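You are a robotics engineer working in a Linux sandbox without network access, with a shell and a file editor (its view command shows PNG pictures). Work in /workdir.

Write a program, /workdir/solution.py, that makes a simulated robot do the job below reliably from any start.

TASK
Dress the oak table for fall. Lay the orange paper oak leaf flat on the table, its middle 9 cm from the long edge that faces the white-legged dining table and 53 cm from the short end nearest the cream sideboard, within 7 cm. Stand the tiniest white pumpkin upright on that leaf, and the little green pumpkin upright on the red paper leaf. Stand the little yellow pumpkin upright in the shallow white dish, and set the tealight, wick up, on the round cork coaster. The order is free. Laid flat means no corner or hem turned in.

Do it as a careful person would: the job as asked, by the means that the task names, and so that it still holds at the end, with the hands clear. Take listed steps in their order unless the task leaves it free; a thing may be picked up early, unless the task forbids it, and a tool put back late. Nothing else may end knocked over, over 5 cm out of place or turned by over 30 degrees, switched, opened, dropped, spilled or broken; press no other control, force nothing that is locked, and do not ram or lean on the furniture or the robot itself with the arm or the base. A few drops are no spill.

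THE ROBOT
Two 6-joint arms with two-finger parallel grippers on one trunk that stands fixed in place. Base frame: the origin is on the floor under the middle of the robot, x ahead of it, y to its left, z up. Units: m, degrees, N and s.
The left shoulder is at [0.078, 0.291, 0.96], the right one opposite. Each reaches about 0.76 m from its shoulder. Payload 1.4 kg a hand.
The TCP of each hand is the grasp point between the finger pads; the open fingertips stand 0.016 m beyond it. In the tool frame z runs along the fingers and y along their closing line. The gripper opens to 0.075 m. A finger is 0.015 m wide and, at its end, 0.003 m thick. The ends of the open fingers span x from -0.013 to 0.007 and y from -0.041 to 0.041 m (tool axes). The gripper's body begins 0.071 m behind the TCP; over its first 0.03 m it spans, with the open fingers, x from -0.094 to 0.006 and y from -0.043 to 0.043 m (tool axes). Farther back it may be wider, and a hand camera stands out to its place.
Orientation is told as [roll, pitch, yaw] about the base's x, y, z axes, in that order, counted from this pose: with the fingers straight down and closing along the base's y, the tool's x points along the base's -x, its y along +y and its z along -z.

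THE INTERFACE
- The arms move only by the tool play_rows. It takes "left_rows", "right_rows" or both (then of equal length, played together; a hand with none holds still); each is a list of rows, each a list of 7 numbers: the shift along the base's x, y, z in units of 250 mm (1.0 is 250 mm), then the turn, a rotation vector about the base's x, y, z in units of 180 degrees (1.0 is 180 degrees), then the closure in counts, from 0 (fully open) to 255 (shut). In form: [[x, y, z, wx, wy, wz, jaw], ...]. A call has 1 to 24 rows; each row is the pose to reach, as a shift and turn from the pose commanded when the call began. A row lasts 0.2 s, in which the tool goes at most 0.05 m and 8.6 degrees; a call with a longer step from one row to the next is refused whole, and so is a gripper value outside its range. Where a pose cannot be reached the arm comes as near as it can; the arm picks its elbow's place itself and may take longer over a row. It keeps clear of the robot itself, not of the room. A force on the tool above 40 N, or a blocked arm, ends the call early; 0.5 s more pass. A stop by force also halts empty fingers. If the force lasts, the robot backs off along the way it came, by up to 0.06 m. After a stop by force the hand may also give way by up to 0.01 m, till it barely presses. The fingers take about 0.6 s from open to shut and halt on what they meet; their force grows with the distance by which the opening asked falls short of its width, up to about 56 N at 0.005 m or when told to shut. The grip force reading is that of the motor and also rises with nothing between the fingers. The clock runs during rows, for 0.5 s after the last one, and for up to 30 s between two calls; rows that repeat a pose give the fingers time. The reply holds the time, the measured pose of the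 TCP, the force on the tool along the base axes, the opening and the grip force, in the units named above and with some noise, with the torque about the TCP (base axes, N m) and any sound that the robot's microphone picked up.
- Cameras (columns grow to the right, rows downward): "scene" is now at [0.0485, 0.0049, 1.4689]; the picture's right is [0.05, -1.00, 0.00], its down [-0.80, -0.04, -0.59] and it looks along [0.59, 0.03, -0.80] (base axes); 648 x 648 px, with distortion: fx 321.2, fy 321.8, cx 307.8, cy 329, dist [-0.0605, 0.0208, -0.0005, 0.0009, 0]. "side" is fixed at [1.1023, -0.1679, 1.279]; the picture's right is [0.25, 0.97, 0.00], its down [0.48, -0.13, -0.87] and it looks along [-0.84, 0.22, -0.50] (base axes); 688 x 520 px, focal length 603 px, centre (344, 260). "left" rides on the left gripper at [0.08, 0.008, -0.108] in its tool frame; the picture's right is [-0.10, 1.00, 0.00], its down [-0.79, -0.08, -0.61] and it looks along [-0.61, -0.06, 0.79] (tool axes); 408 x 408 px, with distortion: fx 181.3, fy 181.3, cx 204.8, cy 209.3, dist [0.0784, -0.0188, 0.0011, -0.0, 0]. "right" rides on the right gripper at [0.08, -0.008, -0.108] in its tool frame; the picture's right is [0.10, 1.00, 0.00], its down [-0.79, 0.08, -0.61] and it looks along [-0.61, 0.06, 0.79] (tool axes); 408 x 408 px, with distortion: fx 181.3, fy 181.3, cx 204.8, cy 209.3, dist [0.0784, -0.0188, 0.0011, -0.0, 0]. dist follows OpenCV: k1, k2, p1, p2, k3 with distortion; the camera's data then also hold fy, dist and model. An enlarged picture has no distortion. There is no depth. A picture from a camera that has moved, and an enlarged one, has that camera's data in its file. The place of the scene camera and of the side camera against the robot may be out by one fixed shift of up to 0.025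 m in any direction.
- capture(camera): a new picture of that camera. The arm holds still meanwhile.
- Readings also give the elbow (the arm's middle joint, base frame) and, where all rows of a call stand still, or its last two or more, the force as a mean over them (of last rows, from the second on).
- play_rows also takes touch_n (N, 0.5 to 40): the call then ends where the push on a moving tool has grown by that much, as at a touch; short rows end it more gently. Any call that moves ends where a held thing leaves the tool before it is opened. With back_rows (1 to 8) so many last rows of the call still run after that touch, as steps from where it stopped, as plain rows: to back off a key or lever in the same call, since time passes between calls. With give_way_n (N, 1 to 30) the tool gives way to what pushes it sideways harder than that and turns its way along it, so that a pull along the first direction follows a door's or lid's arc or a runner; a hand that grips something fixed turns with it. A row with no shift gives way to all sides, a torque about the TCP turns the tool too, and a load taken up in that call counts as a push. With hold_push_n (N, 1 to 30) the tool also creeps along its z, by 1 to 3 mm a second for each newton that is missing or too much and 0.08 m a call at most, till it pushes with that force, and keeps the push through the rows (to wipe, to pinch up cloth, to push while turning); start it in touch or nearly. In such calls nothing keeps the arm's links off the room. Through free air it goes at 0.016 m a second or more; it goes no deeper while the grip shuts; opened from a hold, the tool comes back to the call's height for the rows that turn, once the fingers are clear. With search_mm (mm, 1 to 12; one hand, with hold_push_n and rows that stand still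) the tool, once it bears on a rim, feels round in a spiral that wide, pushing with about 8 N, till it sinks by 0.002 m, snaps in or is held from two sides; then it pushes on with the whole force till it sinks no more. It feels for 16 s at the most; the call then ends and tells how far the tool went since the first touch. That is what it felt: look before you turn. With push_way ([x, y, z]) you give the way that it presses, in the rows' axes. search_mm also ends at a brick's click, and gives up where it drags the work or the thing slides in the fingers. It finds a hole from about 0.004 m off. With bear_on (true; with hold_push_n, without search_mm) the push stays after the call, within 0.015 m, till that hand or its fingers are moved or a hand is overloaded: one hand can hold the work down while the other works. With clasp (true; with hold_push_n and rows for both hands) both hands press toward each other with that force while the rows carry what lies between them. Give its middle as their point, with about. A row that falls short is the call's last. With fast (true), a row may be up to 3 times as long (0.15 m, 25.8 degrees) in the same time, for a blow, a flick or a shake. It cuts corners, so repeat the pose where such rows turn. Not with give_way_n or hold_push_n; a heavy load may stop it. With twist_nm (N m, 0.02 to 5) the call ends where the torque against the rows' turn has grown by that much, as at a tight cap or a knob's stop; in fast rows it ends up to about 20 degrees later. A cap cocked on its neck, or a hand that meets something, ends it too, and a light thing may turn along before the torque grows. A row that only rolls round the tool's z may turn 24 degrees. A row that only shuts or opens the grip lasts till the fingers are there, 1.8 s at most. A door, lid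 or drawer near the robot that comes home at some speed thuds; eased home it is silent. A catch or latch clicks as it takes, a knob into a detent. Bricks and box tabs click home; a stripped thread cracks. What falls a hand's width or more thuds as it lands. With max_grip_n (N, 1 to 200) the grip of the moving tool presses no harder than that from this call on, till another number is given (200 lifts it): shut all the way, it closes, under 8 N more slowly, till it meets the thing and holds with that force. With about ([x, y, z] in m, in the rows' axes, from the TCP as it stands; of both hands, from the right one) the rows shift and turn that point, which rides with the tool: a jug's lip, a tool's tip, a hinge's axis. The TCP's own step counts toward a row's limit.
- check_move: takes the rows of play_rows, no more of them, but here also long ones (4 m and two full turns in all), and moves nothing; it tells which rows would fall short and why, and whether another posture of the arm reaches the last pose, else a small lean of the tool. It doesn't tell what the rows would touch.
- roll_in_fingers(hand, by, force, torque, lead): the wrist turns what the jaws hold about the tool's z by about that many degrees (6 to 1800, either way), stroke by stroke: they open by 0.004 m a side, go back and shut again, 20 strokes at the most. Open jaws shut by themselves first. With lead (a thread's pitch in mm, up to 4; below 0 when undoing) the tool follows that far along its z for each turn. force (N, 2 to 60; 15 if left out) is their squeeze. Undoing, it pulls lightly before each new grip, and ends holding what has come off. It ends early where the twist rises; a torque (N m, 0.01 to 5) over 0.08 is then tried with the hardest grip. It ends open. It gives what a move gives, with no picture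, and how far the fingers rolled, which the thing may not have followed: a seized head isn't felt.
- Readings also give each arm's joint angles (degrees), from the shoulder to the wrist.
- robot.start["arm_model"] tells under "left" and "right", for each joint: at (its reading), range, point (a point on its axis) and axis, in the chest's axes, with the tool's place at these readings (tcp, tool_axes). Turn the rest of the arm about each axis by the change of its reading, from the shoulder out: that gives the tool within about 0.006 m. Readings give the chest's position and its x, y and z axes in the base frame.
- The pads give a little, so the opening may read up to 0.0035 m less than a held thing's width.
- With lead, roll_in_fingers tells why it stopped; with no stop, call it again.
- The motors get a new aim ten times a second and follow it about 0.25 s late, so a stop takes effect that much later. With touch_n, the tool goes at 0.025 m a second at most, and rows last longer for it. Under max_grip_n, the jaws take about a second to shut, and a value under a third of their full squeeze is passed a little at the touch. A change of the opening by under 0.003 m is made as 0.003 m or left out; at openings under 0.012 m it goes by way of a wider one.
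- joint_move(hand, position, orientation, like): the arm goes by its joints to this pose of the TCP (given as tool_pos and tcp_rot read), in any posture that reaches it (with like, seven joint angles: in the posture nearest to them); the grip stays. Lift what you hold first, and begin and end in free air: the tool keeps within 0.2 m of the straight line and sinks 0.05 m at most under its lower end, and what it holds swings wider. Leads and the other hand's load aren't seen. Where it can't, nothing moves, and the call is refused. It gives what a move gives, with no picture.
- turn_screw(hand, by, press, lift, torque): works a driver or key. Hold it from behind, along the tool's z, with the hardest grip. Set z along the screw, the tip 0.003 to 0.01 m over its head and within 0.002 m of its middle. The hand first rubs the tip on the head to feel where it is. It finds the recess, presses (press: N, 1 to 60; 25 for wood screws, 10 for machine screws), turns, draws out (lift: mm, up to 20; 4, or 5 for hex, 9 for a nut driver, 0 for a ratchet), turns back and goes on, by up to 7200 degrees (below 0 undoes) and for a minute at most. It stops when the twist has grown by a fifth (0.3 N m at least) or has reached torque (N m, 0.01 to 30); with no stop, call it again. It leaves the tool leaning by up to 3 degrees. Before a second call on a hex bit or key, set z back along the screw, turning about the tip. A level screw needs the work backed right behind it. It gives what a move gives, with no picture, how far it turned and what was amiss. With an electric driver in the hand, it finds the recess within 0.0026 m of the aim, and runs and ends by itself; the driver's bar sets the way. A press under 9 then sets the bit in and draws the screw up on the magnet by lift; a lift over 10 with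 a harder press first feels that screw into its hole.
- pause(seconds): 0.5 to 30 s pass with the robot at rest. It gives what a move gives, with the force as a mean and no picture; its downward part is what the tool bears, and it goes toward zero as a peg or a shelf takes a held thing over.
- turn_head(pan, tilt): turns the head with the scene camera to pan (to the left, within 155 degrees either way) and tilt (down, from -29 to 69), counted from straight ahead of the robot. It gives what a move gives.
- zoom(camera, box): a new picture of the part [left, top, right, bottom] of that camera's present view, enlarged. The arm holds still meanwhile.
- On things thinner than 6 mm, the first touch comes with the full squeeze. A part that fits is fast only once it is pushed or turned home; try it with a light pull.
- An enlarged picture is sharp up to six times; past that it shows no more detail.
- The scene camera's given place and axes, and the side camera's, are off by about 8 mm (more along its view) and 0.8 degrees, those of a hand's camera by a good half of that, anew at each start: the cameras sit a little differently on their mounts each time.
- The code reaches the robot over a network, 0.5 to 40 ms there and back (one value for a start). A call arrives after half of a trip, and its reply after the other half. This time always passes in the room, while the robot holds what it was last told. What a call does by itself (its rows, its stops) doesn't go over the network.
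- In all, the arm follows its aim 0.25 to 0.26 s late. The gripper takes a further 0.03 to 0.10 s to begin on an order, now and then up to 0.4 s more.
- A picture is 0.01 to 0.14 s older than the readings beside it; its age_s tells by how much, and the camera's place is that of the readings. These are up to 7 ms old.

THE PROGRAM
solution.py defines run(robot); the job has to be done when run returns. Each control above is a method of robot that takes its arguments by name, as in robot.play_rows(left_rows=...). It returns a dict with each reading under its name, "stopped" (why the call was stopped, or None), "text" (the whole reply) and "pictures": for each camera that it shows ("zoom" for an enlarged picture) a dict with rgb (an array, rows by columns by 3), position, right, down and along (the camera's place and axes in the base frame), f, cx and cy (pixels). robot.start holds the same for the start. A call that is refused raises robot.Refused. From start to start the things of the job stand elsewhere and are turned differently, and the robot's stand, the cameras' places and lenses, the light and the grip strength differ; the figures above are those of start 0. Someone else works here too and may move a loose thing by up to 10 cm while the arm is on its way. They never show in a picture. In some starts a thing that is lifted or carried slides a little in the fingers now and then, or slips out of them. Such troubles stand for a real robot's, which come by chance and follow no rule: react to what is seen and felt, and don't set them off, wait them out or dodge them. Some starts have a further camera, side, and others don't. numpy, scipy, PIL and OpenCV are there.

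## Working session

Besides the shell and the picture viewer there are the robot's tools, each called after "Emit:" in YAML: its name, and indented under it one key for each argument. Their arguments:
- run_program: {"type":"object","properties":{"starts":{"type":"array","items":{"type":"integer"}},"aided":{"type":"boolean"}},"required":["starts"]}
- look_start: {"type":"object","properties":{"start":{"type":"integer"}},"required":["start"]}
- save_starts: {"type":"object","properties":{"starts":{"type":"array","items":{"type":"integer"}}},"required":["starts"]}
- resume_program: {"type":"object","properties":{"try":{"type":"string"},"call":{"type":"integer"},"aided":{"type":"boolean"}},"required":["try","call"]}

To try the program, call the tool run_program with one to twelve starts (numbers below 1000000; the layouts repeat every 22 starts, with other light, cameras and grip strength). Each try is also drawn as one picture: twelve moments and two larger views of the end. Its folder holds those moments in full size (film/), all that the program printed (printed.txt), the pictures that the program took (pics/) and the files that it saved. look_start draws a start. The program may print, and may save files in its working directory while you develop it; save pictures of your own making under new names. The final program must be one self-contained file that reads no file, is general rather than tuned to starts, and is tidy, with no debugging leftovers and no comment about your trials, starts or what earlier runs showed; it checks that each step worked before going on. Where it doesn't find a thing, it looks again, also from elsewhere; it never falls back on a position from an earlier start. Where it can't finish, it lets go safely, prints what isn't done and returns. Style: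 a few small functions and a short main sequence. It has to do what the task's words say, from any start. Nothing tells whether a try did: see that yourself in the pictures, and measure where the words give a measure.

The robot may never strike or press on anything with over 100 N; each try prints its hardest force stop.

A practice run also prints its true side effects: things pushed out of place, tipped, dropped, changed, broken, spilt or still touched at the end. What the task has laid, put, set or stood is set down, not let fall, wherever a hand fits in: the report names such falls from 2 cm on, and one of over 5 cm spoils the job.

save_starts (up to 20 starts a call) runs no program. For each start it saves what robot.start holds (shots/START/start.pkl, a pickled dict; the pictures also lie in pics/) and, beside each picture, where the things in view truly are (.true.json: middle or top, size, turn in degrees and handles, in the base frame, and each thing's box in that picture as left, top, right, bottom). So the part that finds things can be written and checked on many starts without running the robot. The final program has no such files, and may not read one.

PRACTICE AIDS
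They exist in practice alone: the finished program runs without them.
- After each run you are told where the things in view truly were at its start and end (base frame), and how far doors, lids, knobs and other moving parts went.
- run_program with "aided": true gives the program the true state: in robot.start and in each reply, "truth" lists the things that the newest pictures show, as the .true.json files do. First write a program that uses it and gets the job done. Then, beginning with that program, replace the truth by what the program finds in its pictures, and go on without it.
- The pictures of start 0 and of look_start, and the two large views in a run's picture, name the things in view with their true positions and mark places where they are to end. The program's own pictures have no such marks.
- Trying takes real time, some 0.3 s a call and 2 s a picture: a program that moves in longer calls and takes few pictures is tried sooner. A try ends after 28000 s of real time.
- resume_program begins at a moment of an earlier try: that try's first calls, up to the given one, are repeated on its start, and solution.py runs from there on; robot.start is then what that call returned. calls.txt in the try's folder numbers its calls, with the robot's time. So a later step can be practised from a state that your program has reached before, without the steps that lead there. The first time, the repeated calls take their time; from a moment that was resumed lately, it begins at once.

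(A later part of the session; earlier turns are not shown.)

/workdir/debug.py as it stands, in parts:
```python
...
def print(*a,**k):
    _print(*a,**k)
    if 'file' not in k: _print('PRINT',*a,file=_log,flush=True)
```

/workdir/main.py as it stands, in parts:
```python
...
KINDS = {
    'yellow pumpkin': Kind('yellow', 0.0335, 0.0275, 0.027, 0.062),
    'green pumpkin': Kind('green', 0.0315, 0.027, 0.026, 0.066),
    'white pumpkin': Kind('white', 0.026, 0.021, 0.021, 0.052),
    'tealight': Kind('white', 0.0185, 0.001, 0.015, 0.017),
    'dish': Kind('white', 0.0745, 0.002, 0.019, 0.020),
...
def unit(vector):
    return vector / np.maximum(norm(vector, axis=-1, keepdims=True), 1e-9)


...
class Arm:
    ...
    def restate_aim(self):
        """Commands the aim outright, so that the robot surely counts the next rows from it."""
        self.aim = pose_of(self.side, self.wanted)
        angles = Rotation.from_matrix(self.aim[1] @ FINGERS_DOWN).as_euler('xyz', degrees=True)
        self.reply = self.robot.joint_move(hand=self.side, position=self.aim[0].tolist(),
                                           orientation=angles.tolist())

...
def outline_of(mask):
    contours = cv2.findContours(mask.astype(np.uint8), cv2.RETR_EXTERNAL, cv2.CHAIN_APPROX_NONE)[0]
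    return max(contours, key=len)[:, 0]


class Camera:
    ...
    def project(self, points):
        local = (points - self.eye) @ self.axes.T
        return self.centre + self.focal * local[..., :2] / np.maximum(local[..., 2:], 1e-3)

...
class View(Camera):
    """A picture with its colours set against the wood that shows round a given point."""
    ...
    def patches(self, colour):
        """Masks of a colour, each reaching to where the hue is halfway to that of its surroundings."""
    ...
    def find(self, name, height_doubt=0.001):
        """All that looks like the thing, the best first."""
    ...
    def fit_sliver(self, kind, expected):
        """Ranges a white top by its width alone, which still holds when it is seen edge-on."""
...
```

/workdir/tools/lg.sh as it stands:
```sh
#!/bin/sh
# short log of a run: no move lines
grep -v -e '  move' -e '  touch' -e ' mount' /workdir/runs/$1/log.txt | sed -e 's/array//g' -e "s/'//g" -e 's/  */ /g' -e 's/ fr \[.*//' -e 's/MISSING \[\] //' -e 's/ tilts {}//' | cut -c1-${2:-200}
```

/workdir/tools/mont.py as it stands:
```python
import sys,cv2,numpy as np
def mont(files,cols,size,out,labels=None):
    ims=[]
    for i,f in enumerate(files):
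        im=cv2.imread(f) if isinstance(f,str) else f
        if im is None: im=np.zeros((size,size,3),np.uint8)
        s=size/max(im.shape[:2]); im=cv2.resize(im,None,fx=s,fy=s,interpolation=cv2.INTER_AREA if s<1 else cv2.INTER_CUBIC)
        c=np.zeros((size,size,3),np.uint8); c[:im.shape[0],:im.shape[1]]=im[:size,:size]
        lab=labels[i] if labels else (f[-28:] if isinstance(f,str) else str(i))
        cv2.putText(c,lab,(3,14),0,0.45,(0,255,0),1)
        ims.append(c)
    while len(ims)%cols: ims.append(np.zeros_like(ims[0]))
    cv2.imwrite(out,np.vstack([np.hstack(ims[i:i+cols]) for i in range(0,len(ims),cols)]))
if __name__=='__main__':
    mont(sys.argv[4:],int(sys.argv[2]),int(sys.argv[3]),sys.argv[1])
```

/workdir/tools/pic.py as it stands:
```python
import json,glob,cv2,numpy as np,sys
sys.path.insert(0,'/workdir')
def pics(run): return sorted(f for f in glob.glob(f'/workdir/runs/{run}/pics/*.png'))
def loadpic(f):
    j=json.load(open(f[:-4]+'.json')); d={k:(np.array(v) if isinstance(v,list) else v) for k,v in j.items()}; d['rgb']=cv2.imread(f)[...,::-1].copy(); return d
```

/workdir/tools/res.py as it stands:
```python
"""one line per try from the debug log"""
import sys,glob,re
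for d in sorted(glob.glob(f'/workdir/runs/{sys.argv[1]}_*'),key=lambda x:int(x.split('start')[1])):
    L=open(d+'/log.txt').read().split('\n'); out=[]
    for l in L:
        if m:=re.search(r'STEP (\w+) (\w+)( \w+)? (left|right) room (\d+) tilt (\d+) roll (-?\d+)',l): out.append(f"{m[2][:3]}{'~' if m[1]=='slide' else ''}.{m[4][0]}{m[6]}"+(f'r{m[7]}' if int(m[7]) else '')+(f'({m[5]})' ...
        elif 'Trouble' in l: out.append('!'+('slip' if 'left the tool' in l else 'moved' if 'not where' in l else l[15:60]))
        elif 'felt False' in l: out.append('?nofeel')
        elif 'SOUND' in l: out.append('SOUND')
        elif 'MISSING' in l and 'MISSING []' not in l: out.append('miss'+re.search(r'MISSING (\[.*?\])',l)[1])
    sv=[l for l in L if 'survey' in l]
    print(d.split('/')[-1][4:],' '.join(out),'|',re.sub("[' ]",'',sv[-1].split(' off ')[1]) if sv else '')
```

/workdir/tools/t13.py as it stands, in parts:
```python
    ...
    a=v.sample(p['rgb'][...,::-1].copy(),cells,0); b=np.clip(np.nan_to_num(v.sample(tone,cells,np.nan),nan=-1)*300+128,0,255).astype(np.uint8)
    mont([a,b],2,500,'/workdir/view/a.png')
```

Emit:
run_program:
  starts: [10,20,19,3,4,6,9,12,14,2]
  aided: true

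```text
start 10: the program ran to its end; ended at 511 s after 263 calls; force stops 0; side effects: none; picture: runs/014_start10/film.png
truly, at the start (base frame, m): paper oak leaf middle [0.759, -0.229, 0.78], its own corners [[0.849, -0.201, 0.78], [0.698, -0.197, 0.78], [0.715, -0.276, 0.78], [0.819, -0.256, 0.78]], 100% lying open; table edge near the pumpkin candle top [0.629, -0.106, 0.78], turned -135.0 degrees; tiny white pumpkin middle [0.606, -0.025, 0.806], turned 36.0 degrees; tealight middle [0.774, -0.011, 0.788], turned -38.0 degrees; coaster top [0.679, 0.184, 0.786], turned -135.0 degrees; little green pumpkin middle [0.563, 0.16, 0.813], turned 131.0 degrees; red paper leaf middle [0.477, 0.322, 0.78], its own corners [[0.529, 0.402, 0.78], [0.411, 0.305, 0.78], [0.476, 0.257, 0.78], [0.541, 0.338, 0.78]], 100% lying open; little yellow pumpkin middle [0.335, 0.238, 0.811], turned 122.0 degrees; candle dish top [0.431, 0.106, 0.786], turned -135.0 degrees; white candle dish middle [0.431, 0.106, 0.79], turned -135.0 degrees; coaster middle [0.679, 0.184, 0.783], turned -135.0 degrees
truly, at the end (base frame, m): paper oak leaf middle [0.646, -0.118, 0.78], its own corners [[0.738, -0.092, 0.78], [0.587, -0.085, 0.78], [0.601, -0.164, 0.78], [0.706, -0.147, 0.78]], 100% lying open; table edge near the pumpkin candle top [0.629, -0.106, 0.78], turned -135.0 degrees; tiny white pumpkin middle [0.649, -0.113, 0.806], turned 36.0 degrees; tealight middle [0.774, -0.011, 0.788], turned -38.0 degrees; coaster top [0.679, 0.184, 0.786], turned -135.0 degrees; little green pumpkin middle [0.486, 0.322, 0.813], turned 150.0 degrees; red paper leaf middle [0.478, 0.322, 0.78], its own corners [[0.53, 0.401, 0.78], [0.411, 0.305, 0.78], [0.475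, 0.257, 0.78], [0.541, 0.338, 0.78]], 100% lying open; little yellow pumpkin middle [0.431, 0.106, 0.817], turned 47.0 degrees; candle dish top [0.431, 0.106, 0.786], turned -135.0 degrees
truly, parts that move: lighter gas slider slides from 0 (shut) to 12 (open) mm: 0 at the start, 0 to 0 on the way, 0 at the end
Trouble: the tealight is not where it was thought to be
Trouble: the tealight is not where it was thought to be
Trouble: the tealight is not where it was thought to be
Trouble: the tealight is not where it was thought to be
Trouble: the tealight is not where it was thought to be
Trouble: the tealight is not where it was thought to be
Trouble: the tealight is not where it was thought to be
Trouble: the tealight is not where it was thought to be
Not in place: tealight.

start 20: the program ran to its end; ended at 311 s after 200 calls; force stops 0; side effects: none; picture: runs/014_start20/film.png
truly, at the start (base frame, m): paper oak leaf middle [0.474, -0.349, 0.78], its own corners [[0.559, -0.393, 0.78], [0.454, -0.283, 0.78], [0.41, -0.351, 0.78], [0.498, -0.411, 0.78]], 100% lying open; table edge near the pumpkin candle top [0.47, -0.17, 0.78], turned 180.0 degrees; tiny white pumpkin middle [0.488, -0.006, 0.806], turned -7.0 degrees; tealight middle [0.672, -0.108, 0.788], turned 161.0 degrees; coaster top [0.71, 0.0, 0.786], turned 180.0 degrees; little green pumpkin middle [0.752, 0.125, 0.813], turned 70.0 degrees; red paper leaf middle [0.665, 0.24, 0.78], its own corners [[0.758, 0.26, 0.78], [0.606, 0.275, 0.78], [0.618, 0.196, 0.78], [0.722, 0.206, 0.78]], 100% lying open; little yellow pumpkin middle [0.493, 0.293, 0.811], turned 136.0 degrees; candle dish top [0.48, 0.12, 0.786], turned 180.0 degrees; white candle dish middle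 [0.48, 0.12, 0.79], turned 180.0 degrees
truly, at the end (base frame, m): paper oak leaf middle [0.482, -0.182, 0.78], its own corners [[0.565, -0.227, 0.78], [0.462, -0.116, 0.78], [0.418, -0.183, 0.78], [0.505, -0.244, 0.78]], 100% lying open; table edge near the pumpkin candle top [0.47, -0.17, 0.78], turned 180.0 degrees; tiny white pumpkin middle [0.484, -0.167, 0.806], turned -55.0 degrees; tealight middle [0.697, -0.009, 0.794], turned -172.0 degrees; coaster top [0.71, 0.0, 0.786], turned 180.0 degrees; little green pumpkin middle [0.677, 0.229, 0.813], turned 87.0 degrees; red paper leaf middle [0.668, 0.239, 0.78], its own corners [[0.761, 0.259, 0.78], [0.609, 0.274, 0.78], [0.621, 0.195, 0.78], [0.725, 0.206, 0.78]], 100% lying open; little yellow pumpkin middle [0.48, 0.117, 0.817], turned 114.0 degrees; candle dish top [0.48, 0.12, 0.786], turned 180.0 degrees
truly, parts that move: lighter gas slider slides from 0 (shut) to 12 (open) mm: 0 at the start, 0 to 0 on the way, 0 at the end
Trouble: the tealight is not where it was thought to be
The table is dressed.

start 19: the program ran to its end; ended at 298 s after 196 calls; force stops 0; side effects: none; picture: runs/014_start19/film.png
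truly, at the start (base frame, m): paper oak leaf middle [0.617, 0.054, 0.78], its own corners [[0.708, 0.082, 0.78], [0.557, 0.086, 0.78], [0.573, 0.007, 0.78], [0.678, 0.026, 0.78]], 100% lying open; table edge near the pumpkin candle top [0.488, 0.177, 0.78], turned -135.0 degrees; tiny white pumpkin middle [0.448, 0.344, 0.806], turned 104.0 degrees; tealight middle [0.507, 0.296, 0.788], turned -57.0 degrees; coaster top [0.537, 0.467, 0.786], turned -135.0 degrees; little green pumpkin middle [0.498, 0.594, 0.813], turned -25.0 degrees; red paper leaf middle [0.336, 0.605, 0.78], its own corners [[0.388, 0.685, 0.78], [0.27, 0.588, 0.78], [0.334, 0.54, 0.78], [0.4, 0.621, 0.78]], 100% lying open; little yellow pumpkin middle [0.203, 0.523, 0.811], turned -37.0 degrees; candle dish top [0.29, 0.389, 0.786], turned -135.0 degrees; white candle dish middle [0.29, 0.389, 0.79], turned -135.0 degrees; coaster middle [0.537, 0.467, 0.783], turned -135.0 degrees
truly, at the end (base frame, m): paper oak leaf middle [0.502, 0.17, 0.78], its own corners [[0.593, 0.2, 0.78], [0.441, 0.202, 0.78], [0.459, 0.123, 0.78], [0.563, 0.144, 0.78]], 100% lying open; table edge near the pumpkin candle top [0.488, 0.177, 0.78], turned -135.0 degrees; tiny white pumpkin middle [0.501, 0.168, 0.806], turned 81.0 degrees; tealight middle [0.534, 0.466, 0.794], turned -28.0 degrees; coaster top [0.537, 0.467, 0.786], turned -135.0 degrees; little green pumpkin middle [0.343, 0.606, 0.813], turned -10.0 degrees; red paper leaf middle [0.336, 0.605, 0.78], its own corners [[0.388, 0.685, 0.78], [0.27, 0.588, 0.78], [0.335, 0.54, 0.78], [0.4, 0.622, 0.78]], 100% lying open; little yellow pumpkin middle [0.136, 0.501, 0.811], turned -43.0 degrees; candle dish top [0.29, 0.389, 0.786], turned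 -135.0 degrees
truly, parts that move: lighter gas slider slides from 0 (shut) to 12 (open) mm: 0 at the start, 0 to 0 on the way, 0 at the end
Trouble: the yellow pumpkin is not where it was thought to be
Not in place: yellow pumpkin.

start 3: the program ran to its end; ended at 324 s after 213 calls; force stops 0; side effects: none; picture: runs/014_start3/film.png
truly, at the start (base frame, m): paper oak leaf middle [0.475, -0.299, 0.78], its own corners [[0.559, -0.343, 0.78], [0.454, -0.233, 0.78], [0.41, -0.3, 0.78], [0.498, -0.361, 0.78]], 100% lying open; table edge near the pumpkin candle top [0.47, -0.12, 0.78], turned -180.0 degrees; tiny white pumpkin middle [0.544, -0.027, 0.806], turned -134.0 degrees; tealight middle [0.704, -0.103, 0.788], turned -145.0 degrees; coaster top [0.71, 0.05, 0.786], turned -180.0 degrees; little green pumpkin middle [0.623, 0.149, 0.813], turned 87.0 degrees; red paper leaf middle [0.665, 0.29, 0.78], its own corners [[0.758, 0.31, 0.78], [0.606, 0.325, 0.78], [0.618, 0.246, 0.78], [0.722, 0.257, 0.78]], 100% lying open; little yellow pumpkin middle [0.511, 0.308, 0.811], turned 56.0 degrees; candle dish top [0.48, 0.17, 0.786], turned -180.0 degrees; white candle dish middle [0.48, 0.17, 0.79], turned -180.0 degrees
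truly, at the end (base frame, m): paper oak leaf middle [0.447, -0.1, 0.78], its own corners [[0.525, -0.155, 0.78], [0.436, -0.033, 0.78], [0.383, -0.094, 0.78], [0.463, -0.165, 0.78]], 100% lying open; table edge near the pumpkin candle top [0.47, -0.12, 0.78], turned -180.0 degrees; tiny white pumpkin middle [0.455, -0.092, 0.806], turned -156.0 degrees; tealight middle [0.696, 0.047, 0.794], turned -140.0 degrees; coaster top [0.71, 0.05, 0.786], turned 180.0 degrees; little green pumpkin middle [0.672, 0.287, 0.813], turned 121.0 degrees; red paper leaf middle [0.67, 0.289, 0.78], its own corners [[0.763, 0.31, 0.78], [0.611, 0.323, 0.78], [0.623, 0.244, 0.78], [0.727, 0.256, 0.78]], 100% lying open; little yellow pumpkin middle [0.478, 0.17, 0.817], turned 18.0 degrees; candle dish top [0.48, 0.17, 0.786], turned -180.0 degrees
The table is dressed.

start 4: the program ran to its end; ended at 562 s after 334 calls; force stops 0; side effects: none; picture: runs/014_start4/film.png
truly, at the start (base frame, m): paper oak leaf middle [0.474, -0.349, 0.78], its own corners [[0.559, -0.393, 0.78], [0.454, -0.283, 0.78], [0.41, -0.351, 0.78], [0.498, -0.411, 0.78]], 100% lying open; table edge near the pumpkin candle top [0.47, -0.17, 0.78], turned 180.0 degrees; tiny white pumpkin middle [0.596, -0.023, 0.806], turned -25.0 degrees; tealight middle [0.721, -0.166, 0.788], turned -175.0 degrees; coaster top [0.71, 0.0, 0.786], turned 180.0 degrees; little green pumpkin middle [0.711, 0.113, 0.813], turned -53.0 degrees; red paper leaf middle [0.665, 0.24, 0.78], its own corners [[0.758, 0.26, 0.78], [0.606, 0.275, 0.78], [0.618, 0.196, 0.78], [0.722, 0.206, 0.78]], 100% lying open; little yellow pumpkin middle [0.444, 0.281, 0.811], turned -103.0 degrees; candle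 dish top [0.48, 0.12, 0.786], turned 180.0 degrees; white candle dish middle [0.48, 0.12, 0.79], turned 180.0 degrees
truly, at the end (base frame, m): paper oak leaf middle [0.479, -0.173, 0.78], its own corners [[0.563, -0.217, 0.78], [0.459, -0.108, 0.78], [0.415, -0.175, 0.78], [0.503, -0.235, 0.78]], 100% lying open; table edge near the pumpkin candle top [0.47, -0.17, 0.78], turned 180.0 degrees; tiny white pumpkin middle [0.48, -0.181, 0.806], turned -31.0 degrees; tealight middle [0.685, -0.008, 0.794], turned -162.0 degrees; coaster top [0.71, 0.0, 0.786], turned 180.0 degrees; little green pumpkin middle [0.667, 0.234, 0.813], turned -44.0 degrees; red paper leaf middle [0.667, 0.24, 0.78], its own corners [[0.76, 0.26, 0.78], [0.608, 0.274, 0.78], [0.62, 0.195, 0.78], [0.724, 0.206, 0.78]], 100% lying open; little yellow pumpkin middle [0.476, 0.119, 0.817], turned -121.0 degrees; candle dish top [0.48, 0.12, 0.786], turned 180.0 degrees
Trouble: the white pumpkin is not where it was thought to be
Trouble: the tealight is not where it was thought to be
Trouble: the tealight is not where it was thought to be
Trouble: the tealight is not where it was thought to be
Trouble: the tealight is not where it was thought to be
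Trouble: the tealight is not where it was thought to be
The table is dressed.

start 6: the program ran to its end; ended at 347 s after 220 calls; force stops 0; side effects: none; picture: runs/014_start6/film.png
truly, at the start (base frame, m): paper oak leaf middle [0.424, -0.349, 0.78], its own corners [[0.509, -0.393, 0.78], [0.404, -0.283, 0.78], [0.36, -0.351, 0.78], [0.448, -0.411, 0.78]], 100% lying open; table edge near the pumpkin candle top [0.42, -0.17, 0.78], turned 180.0 degrees; tiny white pumpkin middle [0.517, -0.041, 0.806], turned 86.0 degrees; tealight middle [0.559, -0.186, 0.788], turned -23.0 degrees; coaster top [0.66, 0.0, 0.786], turned 180.0 degrees; little green pumpkin middle [0.646, 0.111, 0.813], turned 101.0 degrees; red paper leaf middle [0.615, 0.24, 0.78], its own corners [[0.708, 0.26, 0.78], [0.556, 0.275, 0.78], [0.568, 0.196, 0.78], [0.672, 0.206, 0.78]], 100% lying open; little yellow pumpkin middle [0.453, 0.255, 0.811], turned 86.0 degrees; candle dish top [0.43, 0.12, 0.786], turned 180.0 degrees; white candle dish middle [0.43, 0.12, 0.79], turned 180.0 degrees; blue pumpkin lid middle [0.395, -0.53, 0.822], turned 144.0 degrees; brown carved bookend middle [0.604, -0.378, 0.878], turned 180.0 degrees
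truly, at the end (base frame, m): paper oak leaf middle [0.434, -0.184, 0.78], its own corners [[0.518, -0.228, 0.78], [0.414, -0.119, 0.78], [0.37, -0.186, 0.78], [0.457, -0.246, 0.78]], 100% lying open; table edge near the pumpkin candle top [0.42, -0.17, 0.78], turned 180.0 degrees; tiny white pumpkin middle [0.436, -0.173, 0.806], turned 63.0 degrees; tealight middle [0.661, -0.005, 0.794], turned 7.0 degrees; coaster top [0.66, 0.0, 0.786], turned 180.0 degrees; little green pumpkin middle [0.623, 0.23, 0.813], turned 72.0 degrees; red paper leaf middle [0.616, 0.24, 0.78], its own corners [[0.709, 0.26, 0.78], [0.557, 0.275, 0.78], [0.569, 0.196, 0.78], [0.673, 0.207, 0.78]], 100% lying open; little yellow pumpkin middle [0.431, 0.118, 0.817], turned 36.0 degrees; candle dish top [0.43, 0.12, 0.786], turned 180.0 degrees
Trouble: the tealight is not where it was thought to be
Trouble: the yellow pumpkin is not where it was thought to be
The table is dressed.

start 9: the program ran to its end; ended at 456 s after 270 calls; force stops 0; side effects: none; picture: runs/014_start9/film.png
truly, at the start (base frame, m): paper oak leaf middle [0.424, -0.349, 0.78], its own corners [[0.509, -0.393, 0.78], [0.404, -0.283, 0.78], [0.36, -0.351, 0.78], [0.448, -0.411, 0.78]], 100% lying open; table edge near the pumpkin candle top [0.42, -0.17, 0.78], turned 180.0 degrees; tiny white pumpkin middle [0.509, -0.125, 0.806], turned 4.0 degrees; tealight middle [0.662, -0.164, 0.788], turned 11.0 degrees; coaster top [0.66, 0.0, 0.786], turned 180.0 degrees; little green pumpkin middle [0.71, 0.122, 0.813], turned -67.0 degrees; red paper leaf middle [0.615, 0.24, 0.78], its own corners [[0.708, 0.26, 0.78], [0.556, 0.275, 0.78], [0.568, 0.196, 0.78], [0.672, 0.206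, 0.78]], 100% lying open; little yellow pumpkin middle [0.445, 0.273, 0.811], turned -92.0 degrees; candle dish top [0.43, 0.12, 0.786], turned 180.0 degrees; white candle dish middle [0.43, 0.12, 0.79], turned 180.0 degrees; blue pumpkin lid middle [0.395, -0.53, 0.822], turned 144.0 degrees; brown carved bookend middle [0.604, -0.378, 0.878], turned 180.0 degrees; coaster middle [0.66, 0.0, 0.783], turned 180.0 degrees
truly, at the end (base frame, m): paper oak leaf middle [0.432, -0.21, 0.78], its own corners [[0.516, -0.254, 0.78], [0.411, -0.145, 0.78], [0.368, -0.212, 0.78], [0.456, -0.272, 0.78]], 100% lying open; table edge near the pumpkin candle top [0.42, -0.17, 0.78], turned 180.0 degrees; tiny white pumpkin middle [0.426, -0.206, 0.806], turned -1.0 degrees; tealight middle [0.664, -0.004, 0.794], turned 14.0 degrees; coaster top [0.666, 0.007, 0.786], turned 179.0 degrees; little green pumpkin middle [0.71, 0.122, 0.813], turned -67.0 degrees; red paper leaf middle [0.615, 0.24, 0.78], its own corners [[0.708, 0.26, 0.78], [0.556, 0.275, 0.78], [0.568, 0.196, 0.78], [0.672, 0.206, 0.78]], 100% lying open; little yellow pumpkin middle [0.431, 0.115, 0.817], turned -112.0 degrees; candle dish top [0.43, 0.12, 0.786], turned 180.0 degrees
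truly, parts that move: lighter gas slider slides from 0 (shut) to 12 (open) mm: 0 at the start, 0 to 0 on the way, 0 at the end
Trouble: the green pumpkin is not where it was thought to be
Trouble: the green pumpkin is not where it was thought to be
Trouble: the green pumpkin is not where it was thought to be
Trouble: the green pumpkin is not where it was thought to be
Trouble: the green pumpkin is not where it was thought to be
Trouble: the green pumpkin is not where it was thought to be
Trouble: the green pumpkin is not where it was thought to be
Trouble: the green pumpkin is not where it was thought to be
Not in place: green pumpkin.

start 12: the program ran to its end; ended at 340 s after 217 calls; force stops 0; side effects: tiny pumpkin tipped; picture: runs/014_start12/film.png
truly, at the start (base frame, m): paper oak leaf middle [0.475, -0.299, 0.78], its own corners [[0.559, -0.343, 0.78], [0.454, -0.233, 0.78], [0.41, -0.3, 0.78], [0.498, -0.361, 0.78]], 100% lying open; table edge near the pumpkin candle top [0.47, -0.12, 0.78], turned -180.0 degrees; tiny white pumpkin middle [0.596, 0.109, 0.806], turned 176.0 degrees; tealight middle [0.624, -0.033, 0.788], turned 88.0 degrees; coaster top [0.71, 0.05, 0.786], turned -180.0 degrees; little green pumpkin middle [0.703, 0.18, 0.813], turned 94.0 degrees; red paper leaf middle [0.665, 0.29, 0.78], its own corners [[0.758, 0.31, 0.78], [0.606, 0.325, 0.78], [0.618, 0.246, 0.78], [0.722, 0.257, 0.78]], 100% lying open; little yellow pumpkin middle [0.42, 0.321, 0.811], turned 64.0 degrees; candle dish top [0.48, 0.17, 0.786], turned -180.0 degrees; white candle dish middle [0.48, 0.17, 0.79], turned -180.0 degrees
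truly, at the end (base frame, m): paper oak leaf middle [0.475, -0.127, 0.78], its own corners [[0.559, -0.172, 0.78], [0.455, -0.062, 0.78], [0.411, -0.129, 0.78], [0.499, -0.189, 0.78]], 100% lying open; table edge near the pumpkin candle top [0.47, -0.12, 0.78], turned -180.0 degrees; tiny white pumpkin middle [0.47, -0.128, 0.809], turned 164.0 degrees; tealight middle [0.683, 0.056, 0.794], turned 118.0 degrees; coaster top [0.71, 0.05, 0.786], turned 180.0 degrees; little green pumpkin middle [0.672, 0.29, 0.813], turned 105.0 degrees; red paper leaf middle [0.668, 0.29, 0.78], its own corners [[0.76, 0.311, 0.78], [0.608, 0.324, 0.78], [0.621, 0.245, 0.78], [0.724, 0.257, 0.78]], 100% lying open; little yellow pumpkin middle [0.481, 0.164, 0.817], turned 44.0 degrees; candle dish top [0.48, 0.17, 0.786], turned 180.0 degrees
Trouble: the tealight is not where it was thought to be
Trouble: the left arm stopped in row 7 (left hand): the held thing left the tool; the commanded pose is now the measured one
The table is dressed.

start 14: the program ran to its end; ended at 268 s after 179 calls; force stops 0; side effects: none; picture: runs/014_start14/film.png
truly, at the start (base frame, m): paper oak leaf middle [0.374, -0.399, 0.78], its own corners [[0.459, -0.443, 0.78], [0.354, -0.333, 0.78], [0.31, -0.401, 0.78], [0.398, -0.461, 0.78]], 100% lying open; table edge near the pumpkin candle top [0.37, -0.22, 0.78], turned 180.0 degrees; tiny white pumpkin middle [0.522, -0.17, 0.806], turned -167.0 degrees; tealight middle [0.699, -0.277, 0.788], turned 133.0 degrees; coaster top [0.61, -0.05, 0.786], turned 180.0 degrees; little green pumpkin middle [0.561, 0.061, 0.813], turned -19.0 degrees; red paper leaf middle [0.565, 0.19, 0.78], its own corners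 [[0.658, 0.21, 0.78], [0.506, 0.225, 0.78], [0.518, 0.146, 0.78], [0.622, 0.156, 0.78]], 100% lying open; little yellow pumpkin middle [0.41, 0.219, 0.811], turned -60.0 degrees; candle dish top [0.38, 0.07, 0.786], turned 180.0 degrees; white candle dish middle [0.38, 0.07, 0.79], turned 180.0 degrees; brown carved bookend middle [0.554, -0.428, 0.878], turned 180.0 degrees; coaster middle [0.61, -0.05, 0.783], turned 180.0 degrees; blue pumpkin lid middle [0.345, -0.58, 0.822], turned 144.0 degrees; thin coverless book middle [0.557, -0.561, 0.865], turned 180.0 degrees; glue-stained coverless book middle [0.558, -0.59, 0.86], turned 180.0 degrees
truly, at the end (base frame, m): paper oak leaf middle [0.382, -0.236, 0.78], its own corners [[0.464, -0.283, 0.78], [0.364, -0.17, 0.78], [0.318, -0.235, 0.78], [0.403, -0.299, 0.78]], 100% lying open; table edge near the pumpkin candle top [0.37, -0.22, 0.78], turned 180.0 degrees; tiny white pumpkin middle [0.385, -0.235, 0.806], turned -154.0 degrees; tealight middle [0.613, -0.055, 0.794], turned 175.0 degrees; coaster top [0.61, -0.05, 0.786], turned 180.0 degrees; little green pumpkin middle [0.566, 0.185, 0.813], turned -6.0 degrees; red paper leaf middle [0.567, 0.19, 0.78], its own corners [[0.66, 0.209, 0.78], [0.508, 0.225, 0.78], [0.519, 0.146, 0.78], [0.623, 0.156, 0.78]], 100% lying open; little yellow pumpkin middle [0.377, 0.074, 0.817], turned -92.0 degrees; candle dish top [0.38, 0.07, 0.786], turned 180.0 degrees
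truly, parts that move: lighter trigger slides from 0 (shut) to 9 (open) mm: -0 at the start, -0 to -0 on the way, -0 at the end
The table is dressed.

start 2: the program ran to its end; ended at 306 s after 197 calls; force stops 0; side effects: none; picture: runs/014_start2/film.png
truly, at the start (base frame, m): paper oak leaf middle [0.424, -0.299, 0.78], its own corners [[0.509, -0.343, 0.78], [0.404, -0.233, 0.78], [0.36, -0.301, 0.78], [0.448, -0.361, 0.78]], 100% lying open; table edge near the pumpkin candle top [0.42, -0.12, 0.78], turned 180.0 degrees; tiny white pumpkin middle [0.484, 0.018, 0.806], turned -108.0 degrees; tealight middle [0.7, -0.121, 0.788], turned 154.0 degrees; coaster top [0.66, 0.05, 0.786], turned 180.0 degrees; little green pumpkin middle [0.643, 0.174, 0.813], turned -16.0 degrees; red paper leaf middle [0.615, 0.29, 0.78], its own corners [[0.708, 0.31, 0.78], [0.556, 0.325, 0.78], [0.568, 0.246, 0.78], [0.672, 0.256, 0.78]], 100% lying open; little yellow pumpkin middle [0.386, 0.342, 0.811], turned 65.0 degrees; candle dish top [0.43, 0.17, 0.786], turned 180.0 degrees; white candle dish middle [0.43, 0.17, 0.79], turned 180.0 degrees; coaster middle [0.66, 0.05, 0.783], turned 180.0 degrees
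truly, at the end (base frame, m): paper oak leaf middle [0.427, -0.13, 0.78], its own corners [[0.511, -0.174, 0.78], [0.406, -0.065, 0.78], [0.363, -0.132, 0.78], [0.45, -0.192, 0.78]], 100% lying open; table edge near the pumpkin candle top [0.42, -0.12, 0.78], turned 180.0 degrees; tiny white pumpkin middle [0.422, -0.128, 0.806], turned -122.0 degrees; tealight middle [0.653, 0.041, 0.794], turned -162.0 degrees; coaster top [0.66, 0.05, 0.786], turned 180.0 degrees; little green pumpkin middle [0.622, 0.284, 0.813], turned -6.0 degrees; red paper leaf middle [0.616, 0.29, 0.78], its own corners [[0.709, 0.31, 0.78], [0.557, 0.325, 0.78], [0.569, 0.246, 0.78], [0.672, 0.256, 0.78]], 100% lying open; little yellow pumpkin middle [0.43, 0.167, 0.817], turned 39.0 degrees; candle dish top [0.43, 0.17, 0.786], turned 180.0 degrees
truly, parts that move: lighter gas slider slides from 0 (shut) to 12 (open) mm: 0 at the start, 0 to 0 on the way, 0 at the end
Trouble: the tealight is not where it was thought to be
The table is dressed.
```

```bash
cd /workdir && python3 tools/res.py 014; echo; tools/lg.sh 014_start9 170 | grep -e 'green pump' | head -9; echo; tools/lg.sh 014_start10 170 | grep -e 'tealight' | head -8; echo; tools/lg.sh 014_start4 150 | grep -e 'tealight' | grep -v PRINT | head -14; echo; tools/lg.sh 014_start12 250 | grep -A14 STOPPED; grep survey runs/014_start12/log.txt | tail -1 | sed 's/.*tilts//'
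```

```text
start2 gre.l30 tea.r48 !moved tea.r48 oak~.r25 whi.r20 yel.l20 | {tea:11,gre:13,oak:11,whi:7,yel:3}tilts{}
start3 gre.l35 oak~.r15 whi.r25 yel.l20 tea.r46 tea.l50(10) | {tea:14,gre:9,oak:35,whi:13,yel:2}tilts{}
start4 gre.l50r30 oak~.r20 whi.r35 !moved miss['tealight'] whi.l40 yel.l20 tea.r50(8) !moved tea.r52(4) !moved tea.r50(8) !moved tea.r52(4) !moved tea.r50(8) !moved tea.r50(8) miss['tealight'] | {tea:9000,gre:7,oak:7,whi:7,yel:4}tilts{}
start6 tea.r46 !moved tea.l46 gre.l35 oak~.r20 whi.r20 yel.l20 !moved yel.l20 | {tea:5,gre:23,oak:18,whi:13,yel:2}tilts{}
start9 tea.r44 gre.l50r30 !moved gre.l50 !moved gre.l50 !moved gre.l50 !moved gre.l50 !moved gre.l50r30 !moved gre.l50 !moved gre.l50 !moved oak~.r20 whi.r20 yel.l20 | {tea:11,gre:148,oak:36,whi:8,yel:5}tilts{}
start10 gre.l20 yel.l20 oak~.r48(7) whi.r35 tea~.r68r-90(9) !moved tea~.r68r-90(9) !moved tea~.r68r-90(9) !moved tea~.r68r-90(9) !moved tea~.r68r-90(9) !moved tea~.r68r-90(9) !moved tea~.r68r-90(9) !moved tea~.r68r-90(9) !moved | {tea:218,gre:9,oak:16,whi:7,yel:2}tilts{}
start12 tea.l48 !moved tea.l48 gre.l48r15 oak~.r20 whi.l30 !slip whi.r20 yel.l20 | {tea:27,gre:11,oak:7,whi:4,yel:6}tilts{whi:56}
start14 tea.r42 gre.l25 oak~.r20 whi.r20 yel.l20 | {tea:6,gre:2,oak:13,whi:5,yel:5}tilts{}
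start19 tea.l20 gre.l20 oak~.l30 whi.l20 yel.l5 !moved miss['yellow pumpkin'] | {tea:4,gre:13,oak:11,whi:2,yel:9000}tilts{}
start20 oak~.r20 whi.r15 yel.l20 gre.l56r30(10) tea.r52(4) !moved tea.r52(5) | {tea:16,gre:26,oak:11,whi:16,yel:3}tilts{}

[75 104s] STEP carry green pumpkin left room 24 tilt 50 roll 30 from [706.8 119.2 807.1] to [617.8 233.6 780. ]
[78 115s] spot green pumpkin (([ -8.7, 10. , -20.2]), dz -20.7, vs true, ([-9., 5.])) q [1.0]
[80 117s] spot green pumpkin (([4. , 6. , 3.2]), dz -17.5, vs true, ([-5., 11.])) q [0.96]
[82 118s] spot green pumpkin None q [0.46]
PRINT Trouble: the green pumpkin is not where it was thought to be
[90 133s] STEP carry green pumpkin left room 20 tilt 50 roll 0 from [706.4 118.2 806.9] to [617.8 233.5 780. ]
[93 144s] spot green pumpkin (([ -9.3, 8.3, -17.7]), dz -18.2, vs true, ([-9., 4.])) q [0.96]
[95 146s] spot green pumpkin (([ 8.2, 2.3, -0.5]), dz -18.7, vs true, ([-1., 6.])) q [0.92]
[97 147s] spot green pumpkin None q [0.0]

[143 232s] STEP slide tealight right room 9 tilt 68 roll -90 from [754.4 -13.2 803.5] to [584.9 -1.9 780. ]
[147 247s] spot tealight None q [0.21]
PRINT Trouble: the tealight is not where it was thought to be
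[158 266s] STEP slide tealight right room 9 tilt 68 roll -90 from [754.2 -13.3 803.6] to [584.9 -1.9 780. ]
[162 282s] spot tealight None q [0.04]
PRINT Trouble: the tealight is not where it was thought to be
[173 301s] STEP slide tealight right room 9 tilt 68 roll -90 from [754.4 -13.4 803.6] to [584.9 -1.9 780. ]
[177 317s] spot tealight None q [0.04]

[125 196s] survey shift [10.4 -4. 7.3] yel[ 1. -5.] gre[-1. -2.] dis[ 3. -2.] coa[3. 1.] whi[ 2. -1.] oak[ 4. -0.] red[-8. -7.] MISSING [tealight] off
[202 338s] STEP carry tealight right room 8 tilt 50 roll 0 from [ 710.7 -162.6 796. ] to [687.6 -4.7 786. ]
[205 348s] spot tealight (([ 2.8, -5.4, -11.2]), dz -10.1, vs true, ([ 1., -0.])) q [1.0]
[207 349s] spot tealight (([-0.2, -0.5, 4. ]), dz -6.2, vs true, ([ 1., -1.])) q [0.58]
[209 350s] spot tealight None q [0.62]
[219 367s] STEP carry tealight right room 4 tilt 52 roll 0 from [ 710.5 -162.7 795.7] to [694. -1.8 786. ]
[222 377s] spot tealight (([-8.3, -7.3, -5.7]), dz -4.6, vs true, ([-10., -2.])) q [1.0]
[224 378s] spot tealight (([14.3, 1.7, -3.6]), dz -8.2, vs true, ([ 4., -0.])) q [0.5]
[226 380s] spot tealight None q []
[236 397s] STEP carry tealight right room 8 tilt 50 roll 0 from [ 710.7 -162.6 795.9] to [687.6 -4.8 786. ]
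[239 406s] spot tealight (([ 1.5, -6.5, -9.9]), dz -8.8, vs true, ([-0., -1.])) q [1.0]
[241 408s] spot tealight (([3.3, 1.2, 1.6]), dz -7.2, vs true, ([3., 0.])) q [0.62]
[243 409s] spot tealight None q []
[253 426s] STEP carry tealight right room 4 tilt 52 roll 0 from [ 710.5 -162.6 795.7] to [694. -1.7 786. ]

 STOPPED 149 stopped in row 7 (left hand): the held thing left the tool; the commanded pose is now the 
PRINT Trouble: the left arm stopped in row 7 (left hand): the held thing left the tool; the commanded pose is now the measured one
[151 237s] fingers 0.075 w 74.5 0.1
[158 251s] survey shift [-17.8 17. -2. ] yel[-6. -2.] gre[-6. 2.] whi[2. 8.] tea[-4. 5.] dis[-4. 2.] coa[-5. 5.] oak[-3. 3.] red[-13. -2.] off {tea: 27, gre: 11, oak: 8, whi: 130, yel: 160} tilts {whi: 56}
[158 251s] STEP carry white pumpkin right room 23 tilt 20 roll 0 from [523.2 -6.9 804.5] to [ 472. -124. 780.]
[161 265s] spot white pumpkin (([ 3.7, -4.6, 13.9]), dz 14.3, vs true, ([5., 3.])) q [0.96]
[163 266s] spot white pumpkin (([ 1.8, 3.1, -2.6]), dz 11.7, vs true, ([7., 6.])) q [0.96]
[165 267s] spot white pumpkin (([ 0.5, 2.7, -1.1]), dz 10.6, vs true, ([8., 9.])) q [1.0]
[168 272s] fingers 0 w 49.6 7.8
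[178 282s] felt True z 814.6
[180 283s] fingers 0.075 w 75.0 0.0
[188 298s] survey shift [-11.8 18.3 -2. ] yel[-0. -0.] gre[-0. 3.] tea[2. 6.] dis[2. 3.] coa[2. 6.] oak[1. 4.] whi[8. 9.] red[-7. -0.] off {tea: 27, gre: 11, oak: 7, whi: 5, yel: 160} tilts {whi: 56}
[188 298s] STEP carry yellow pumpkin left room 16 tilt 20 roll 0 from [416.8 320.6 811. ] to [482. 173.3 786. ]
[191 309s] spot yellow pumpkin (([-12.1, -3.9, -2.8]), dz -2.0, vs true, ([-12., -4.])) q [1.0]
[193 310s] spot yellow pumpkin (([ 0.8, 0.5, -0.1]), dz -2.1, vs true, ([-12., -4.])) q [1.0]
 {'whi': 56}
```

```bash
cd /workdir/tools && cat > show.py <<'E'
"""show.py run:x,y,z:colour:first:count ...  hand pictures near a point, with patch outlines"""
from pic import *; import main as M
from mont import mont
ims=[];labs=[]
for arg in sys.argv[1:]:
    run,T,col,first,cnt=arg.split(':'); T=np.array(eval(T)); n=0
    for f in pics(run):
        if 'zoom' not in f or int(f.split('/')[-1][:3])<int(first): continue
        p=loadpic(f)
        if p['position'][2]>1.05 or np.linalg.norm(p['position']-T)>0.25: continue
        v=M.View(p,0,T); c=np.clip(v.project(T).astype(int),80,327)
        im=p['rgb'][...,::-1].copy(); im=cv2.resize(im,None,fx=2,fy=2,interpolation=cv2.INTER_CUBIC)
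        for x in v.patches(col):
            for q in M.outline_of(x): cv2.circle(im,(int(q[0]*2+1),int(q[1]*2+1)),0,(0,0,255),-1)
        cv2.circle(im,tuple(int(x) for x in v.project(T)*2),2,(0,255,0),-1)
        ims.append(im[c[1]*2-160:c[1]*2+160,c[0]*2-160:c[0]*2+160]); labs.append(run.split('start')[1]+f[-13:-9]); n+=1
        if n==int(cnt): break
mont(ims,4,320,'/workdir/view/a.png',labs)
E
python3 show.py 014_start9:.71,.122,.806:green:90:3 014_start10:.774,-.011,.795:white:170:1 014_start4:.721,-.166,.795:white:240:4 014_start12:.53,-.01,.805:white:185:3 014_start6:.559,-.186,.795:white:0:1
```

```text
(no output)
```

View /workdir/view/a.png

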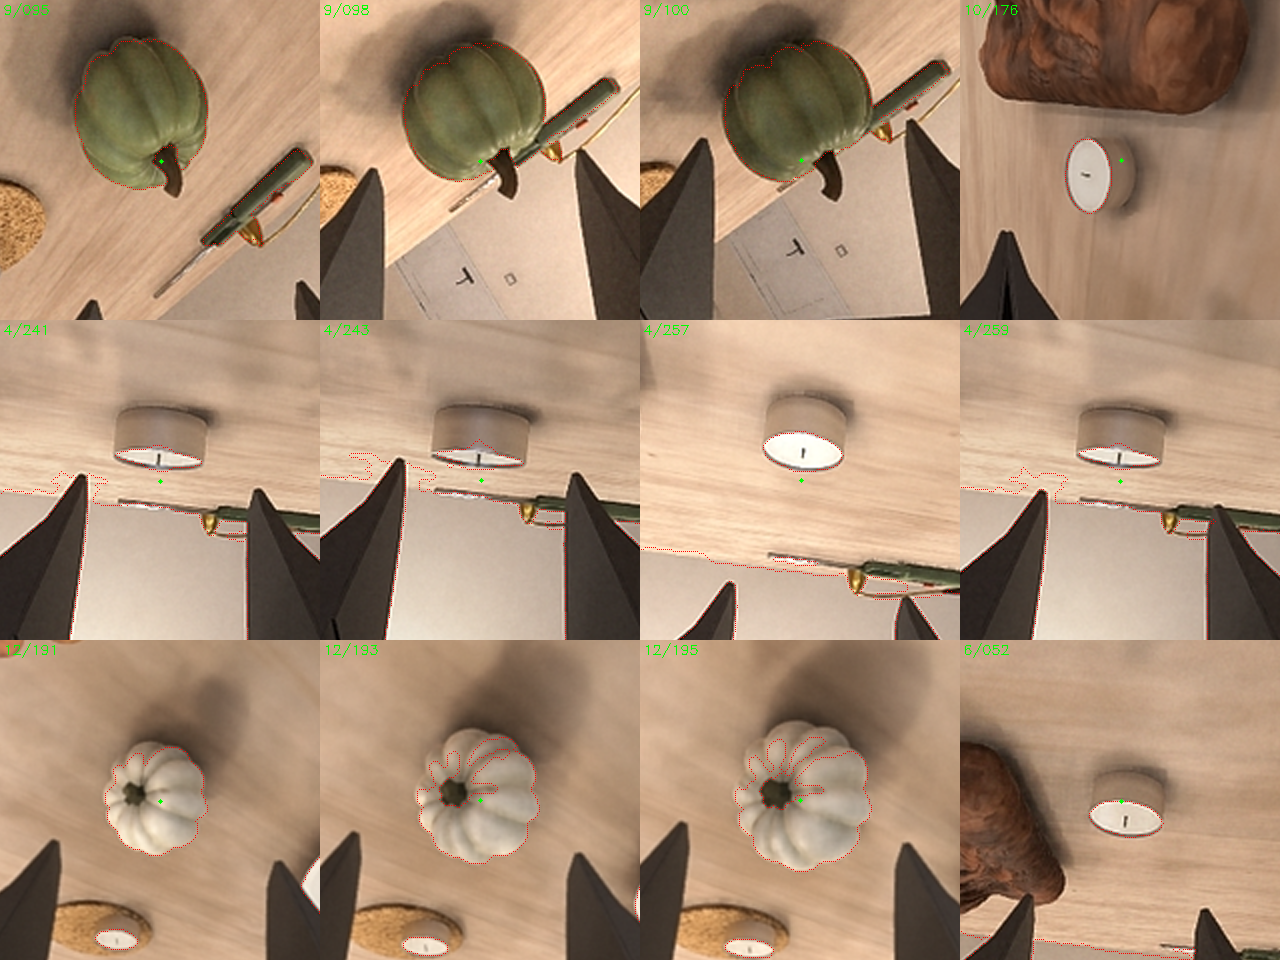

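```bash
cd /workdir/tools && cat > t15.py <<'E'
from pic import *; import main as M
from main import *
np.set_printoptions(precision=1,suppress=True)
for run,fn,name,T in (('014_start10','176','tealight',[.774,-.011,.795]),('014_start9','100','green pumpkin',[.71,.122,.806]),('014_start4','243','tealight',[.721,-.166,.795]),('014_start4','261','tealight',[.721,-.166,.795])):
    T=np.array(T); p=loadpic(f'/workdir/runs/{run}/pics/{fn}_zoom.png'); v=View(p,0,T)
    print(run,fn,'el',np.degrees(np.arcsin(unit(v.eye-T)[2])).round(),'range',norm(v.eye-T).round(3))
    for d in (.006,.02): print('  fit',d,[(round(s.quality,2),(s.place-T)*1000) for s in v.find(name,d)][:2])
    if name=='tealight': print('  sliver',[(s.quality,(s.place-T)*1000) for s in v.fit_sliver(KINDS[name],T) if norm(s.place-T)<.15])
E
python3 t15.py | sed 's/array//g'; cd ..; grep -h mount runs/014_start{10,9,4}/log.txt | cut -c10-60 | tr '\n' ' '; tools/lg.sh 014_start10 170 | grep -e spot | head -14
```

```text
014_start10 176 el 39.0 range 0.221
  fit 0.006 [(0.21, ([-130.3,  -87.7,   22.4])), (0.21, ([-130.3,  -87.7,   22.4]))]
  fit 0.02 [(1.0, ([-8. , -2. , 26.5])), (1.0, ([-8. , -2.1, 26.6]))]
  sliver [(np.True_, ([-5.8,  1.3, 22.8])), (np.True_, ([-132.8,  -52.5,  -16.6]))]
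014_start9 100 el 9.0 range 0.162
  fit 0.006 [(0.46, ([-18.6,  31.1, -12.1]))]
  fit 0.02 [(0.46, ([-18.6,  31.1, -12.1]))]
014_start4 243 el 9.0 range 0.158
  fit 0.006 [(0.46, ([-20.7, -11.9,  -4.3]))]
  fit 0.02 [(0.46, ([-19.9, -11.7,  -4.5]))]
  sliver [(np.True_, ([  7.2,  -0.7, -11.2])), (np.False_, ([-114.5,  -45.7,   34.3])), (np.False_, ([-99.1,  32.5,  46.2]))]
014_start4 261 el 7.0 range 0.154
  fit 0.006 []
  fit 0.02 []
  sliver [(np.False_, ([-111.1,  -45.6,   28.8])), (np.False_, ([-98.4,  28.2,  39.5]))]
  mount [ 0.3 -0.2 -2. ]   mount [ 3.5 -1.2 -4.4]   mount [ 4.  -0.8 -5.7]   mount [ 2.9  4.2 -1.6]   mount [-6.1 -0.7  2.9]   mount [-4.1  1.  -1.5] [26 31s] spot dish (([ 1. , -0.6, -3.8]), dz -3.6, vs true, ([ -7., -13.])) q [0.79]
[36 54s] spot dish (([ 5.3, 25.6, -2.7]), dz -2.1, vs true, ([-1., 13.])) q [0.92]
[43 69s] spot green pumpkin (([-1.7, -4.8, -6.2]), dz -6.5, vs true, ([-5., 6.])) q [1.0]
[45 71s] spot green pumpkin (([ 2.6, -3.6, 1. ]), dz -5.5, vs true, ([-3., 3.])) q [1.0]
[47 72s] spot green pumpkin (([ 1.3, -0.5, 0.4]), dz -5.1, vs true, ([-1., 2.])) q [1.0]
[72 116s] spot yellow pumpkin (([-7.2, 0.4, 1.6]), dz 2.2, vs true, ([-7., 3.])) q [1.0]
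[74 118s] spot yellow pumpkin (([ 1.1, -1.2, -1.1]), dz 1.1, vs true, ([-6., 2.])) q [1.0]
[76 119s] spot yellow pumpkin (([ 0.6, -0.7, -0.5]), dz 0.5, vs true, ([-6., 2.])) q [1.0]
[82 127s] spot dish (([ 4.2, 4.7, -4.3]), dz -3.6, vs true, ([-1., 8.])) q [0.75]
[117 198s] spot white pumpkin (([-0.8, 6.5, 16. ]), dz 15.8, vs true, ([-5., 5.])) q [0.96]
[119 199s] spot white pumpkin (([-1.8, 0.8, -1.2]), dz 14.6, vs true, ([-7., 6.])) q [0.96]
[121 200s] spot white pumpkin (([ 3. , 1. , -0.8]), dz 13.8, vs true, ([-4., 7.])) q [0.96]
[147 247s] spot tealight None q [0.21]
[162 282s] spot tealight None q [0.04]
```

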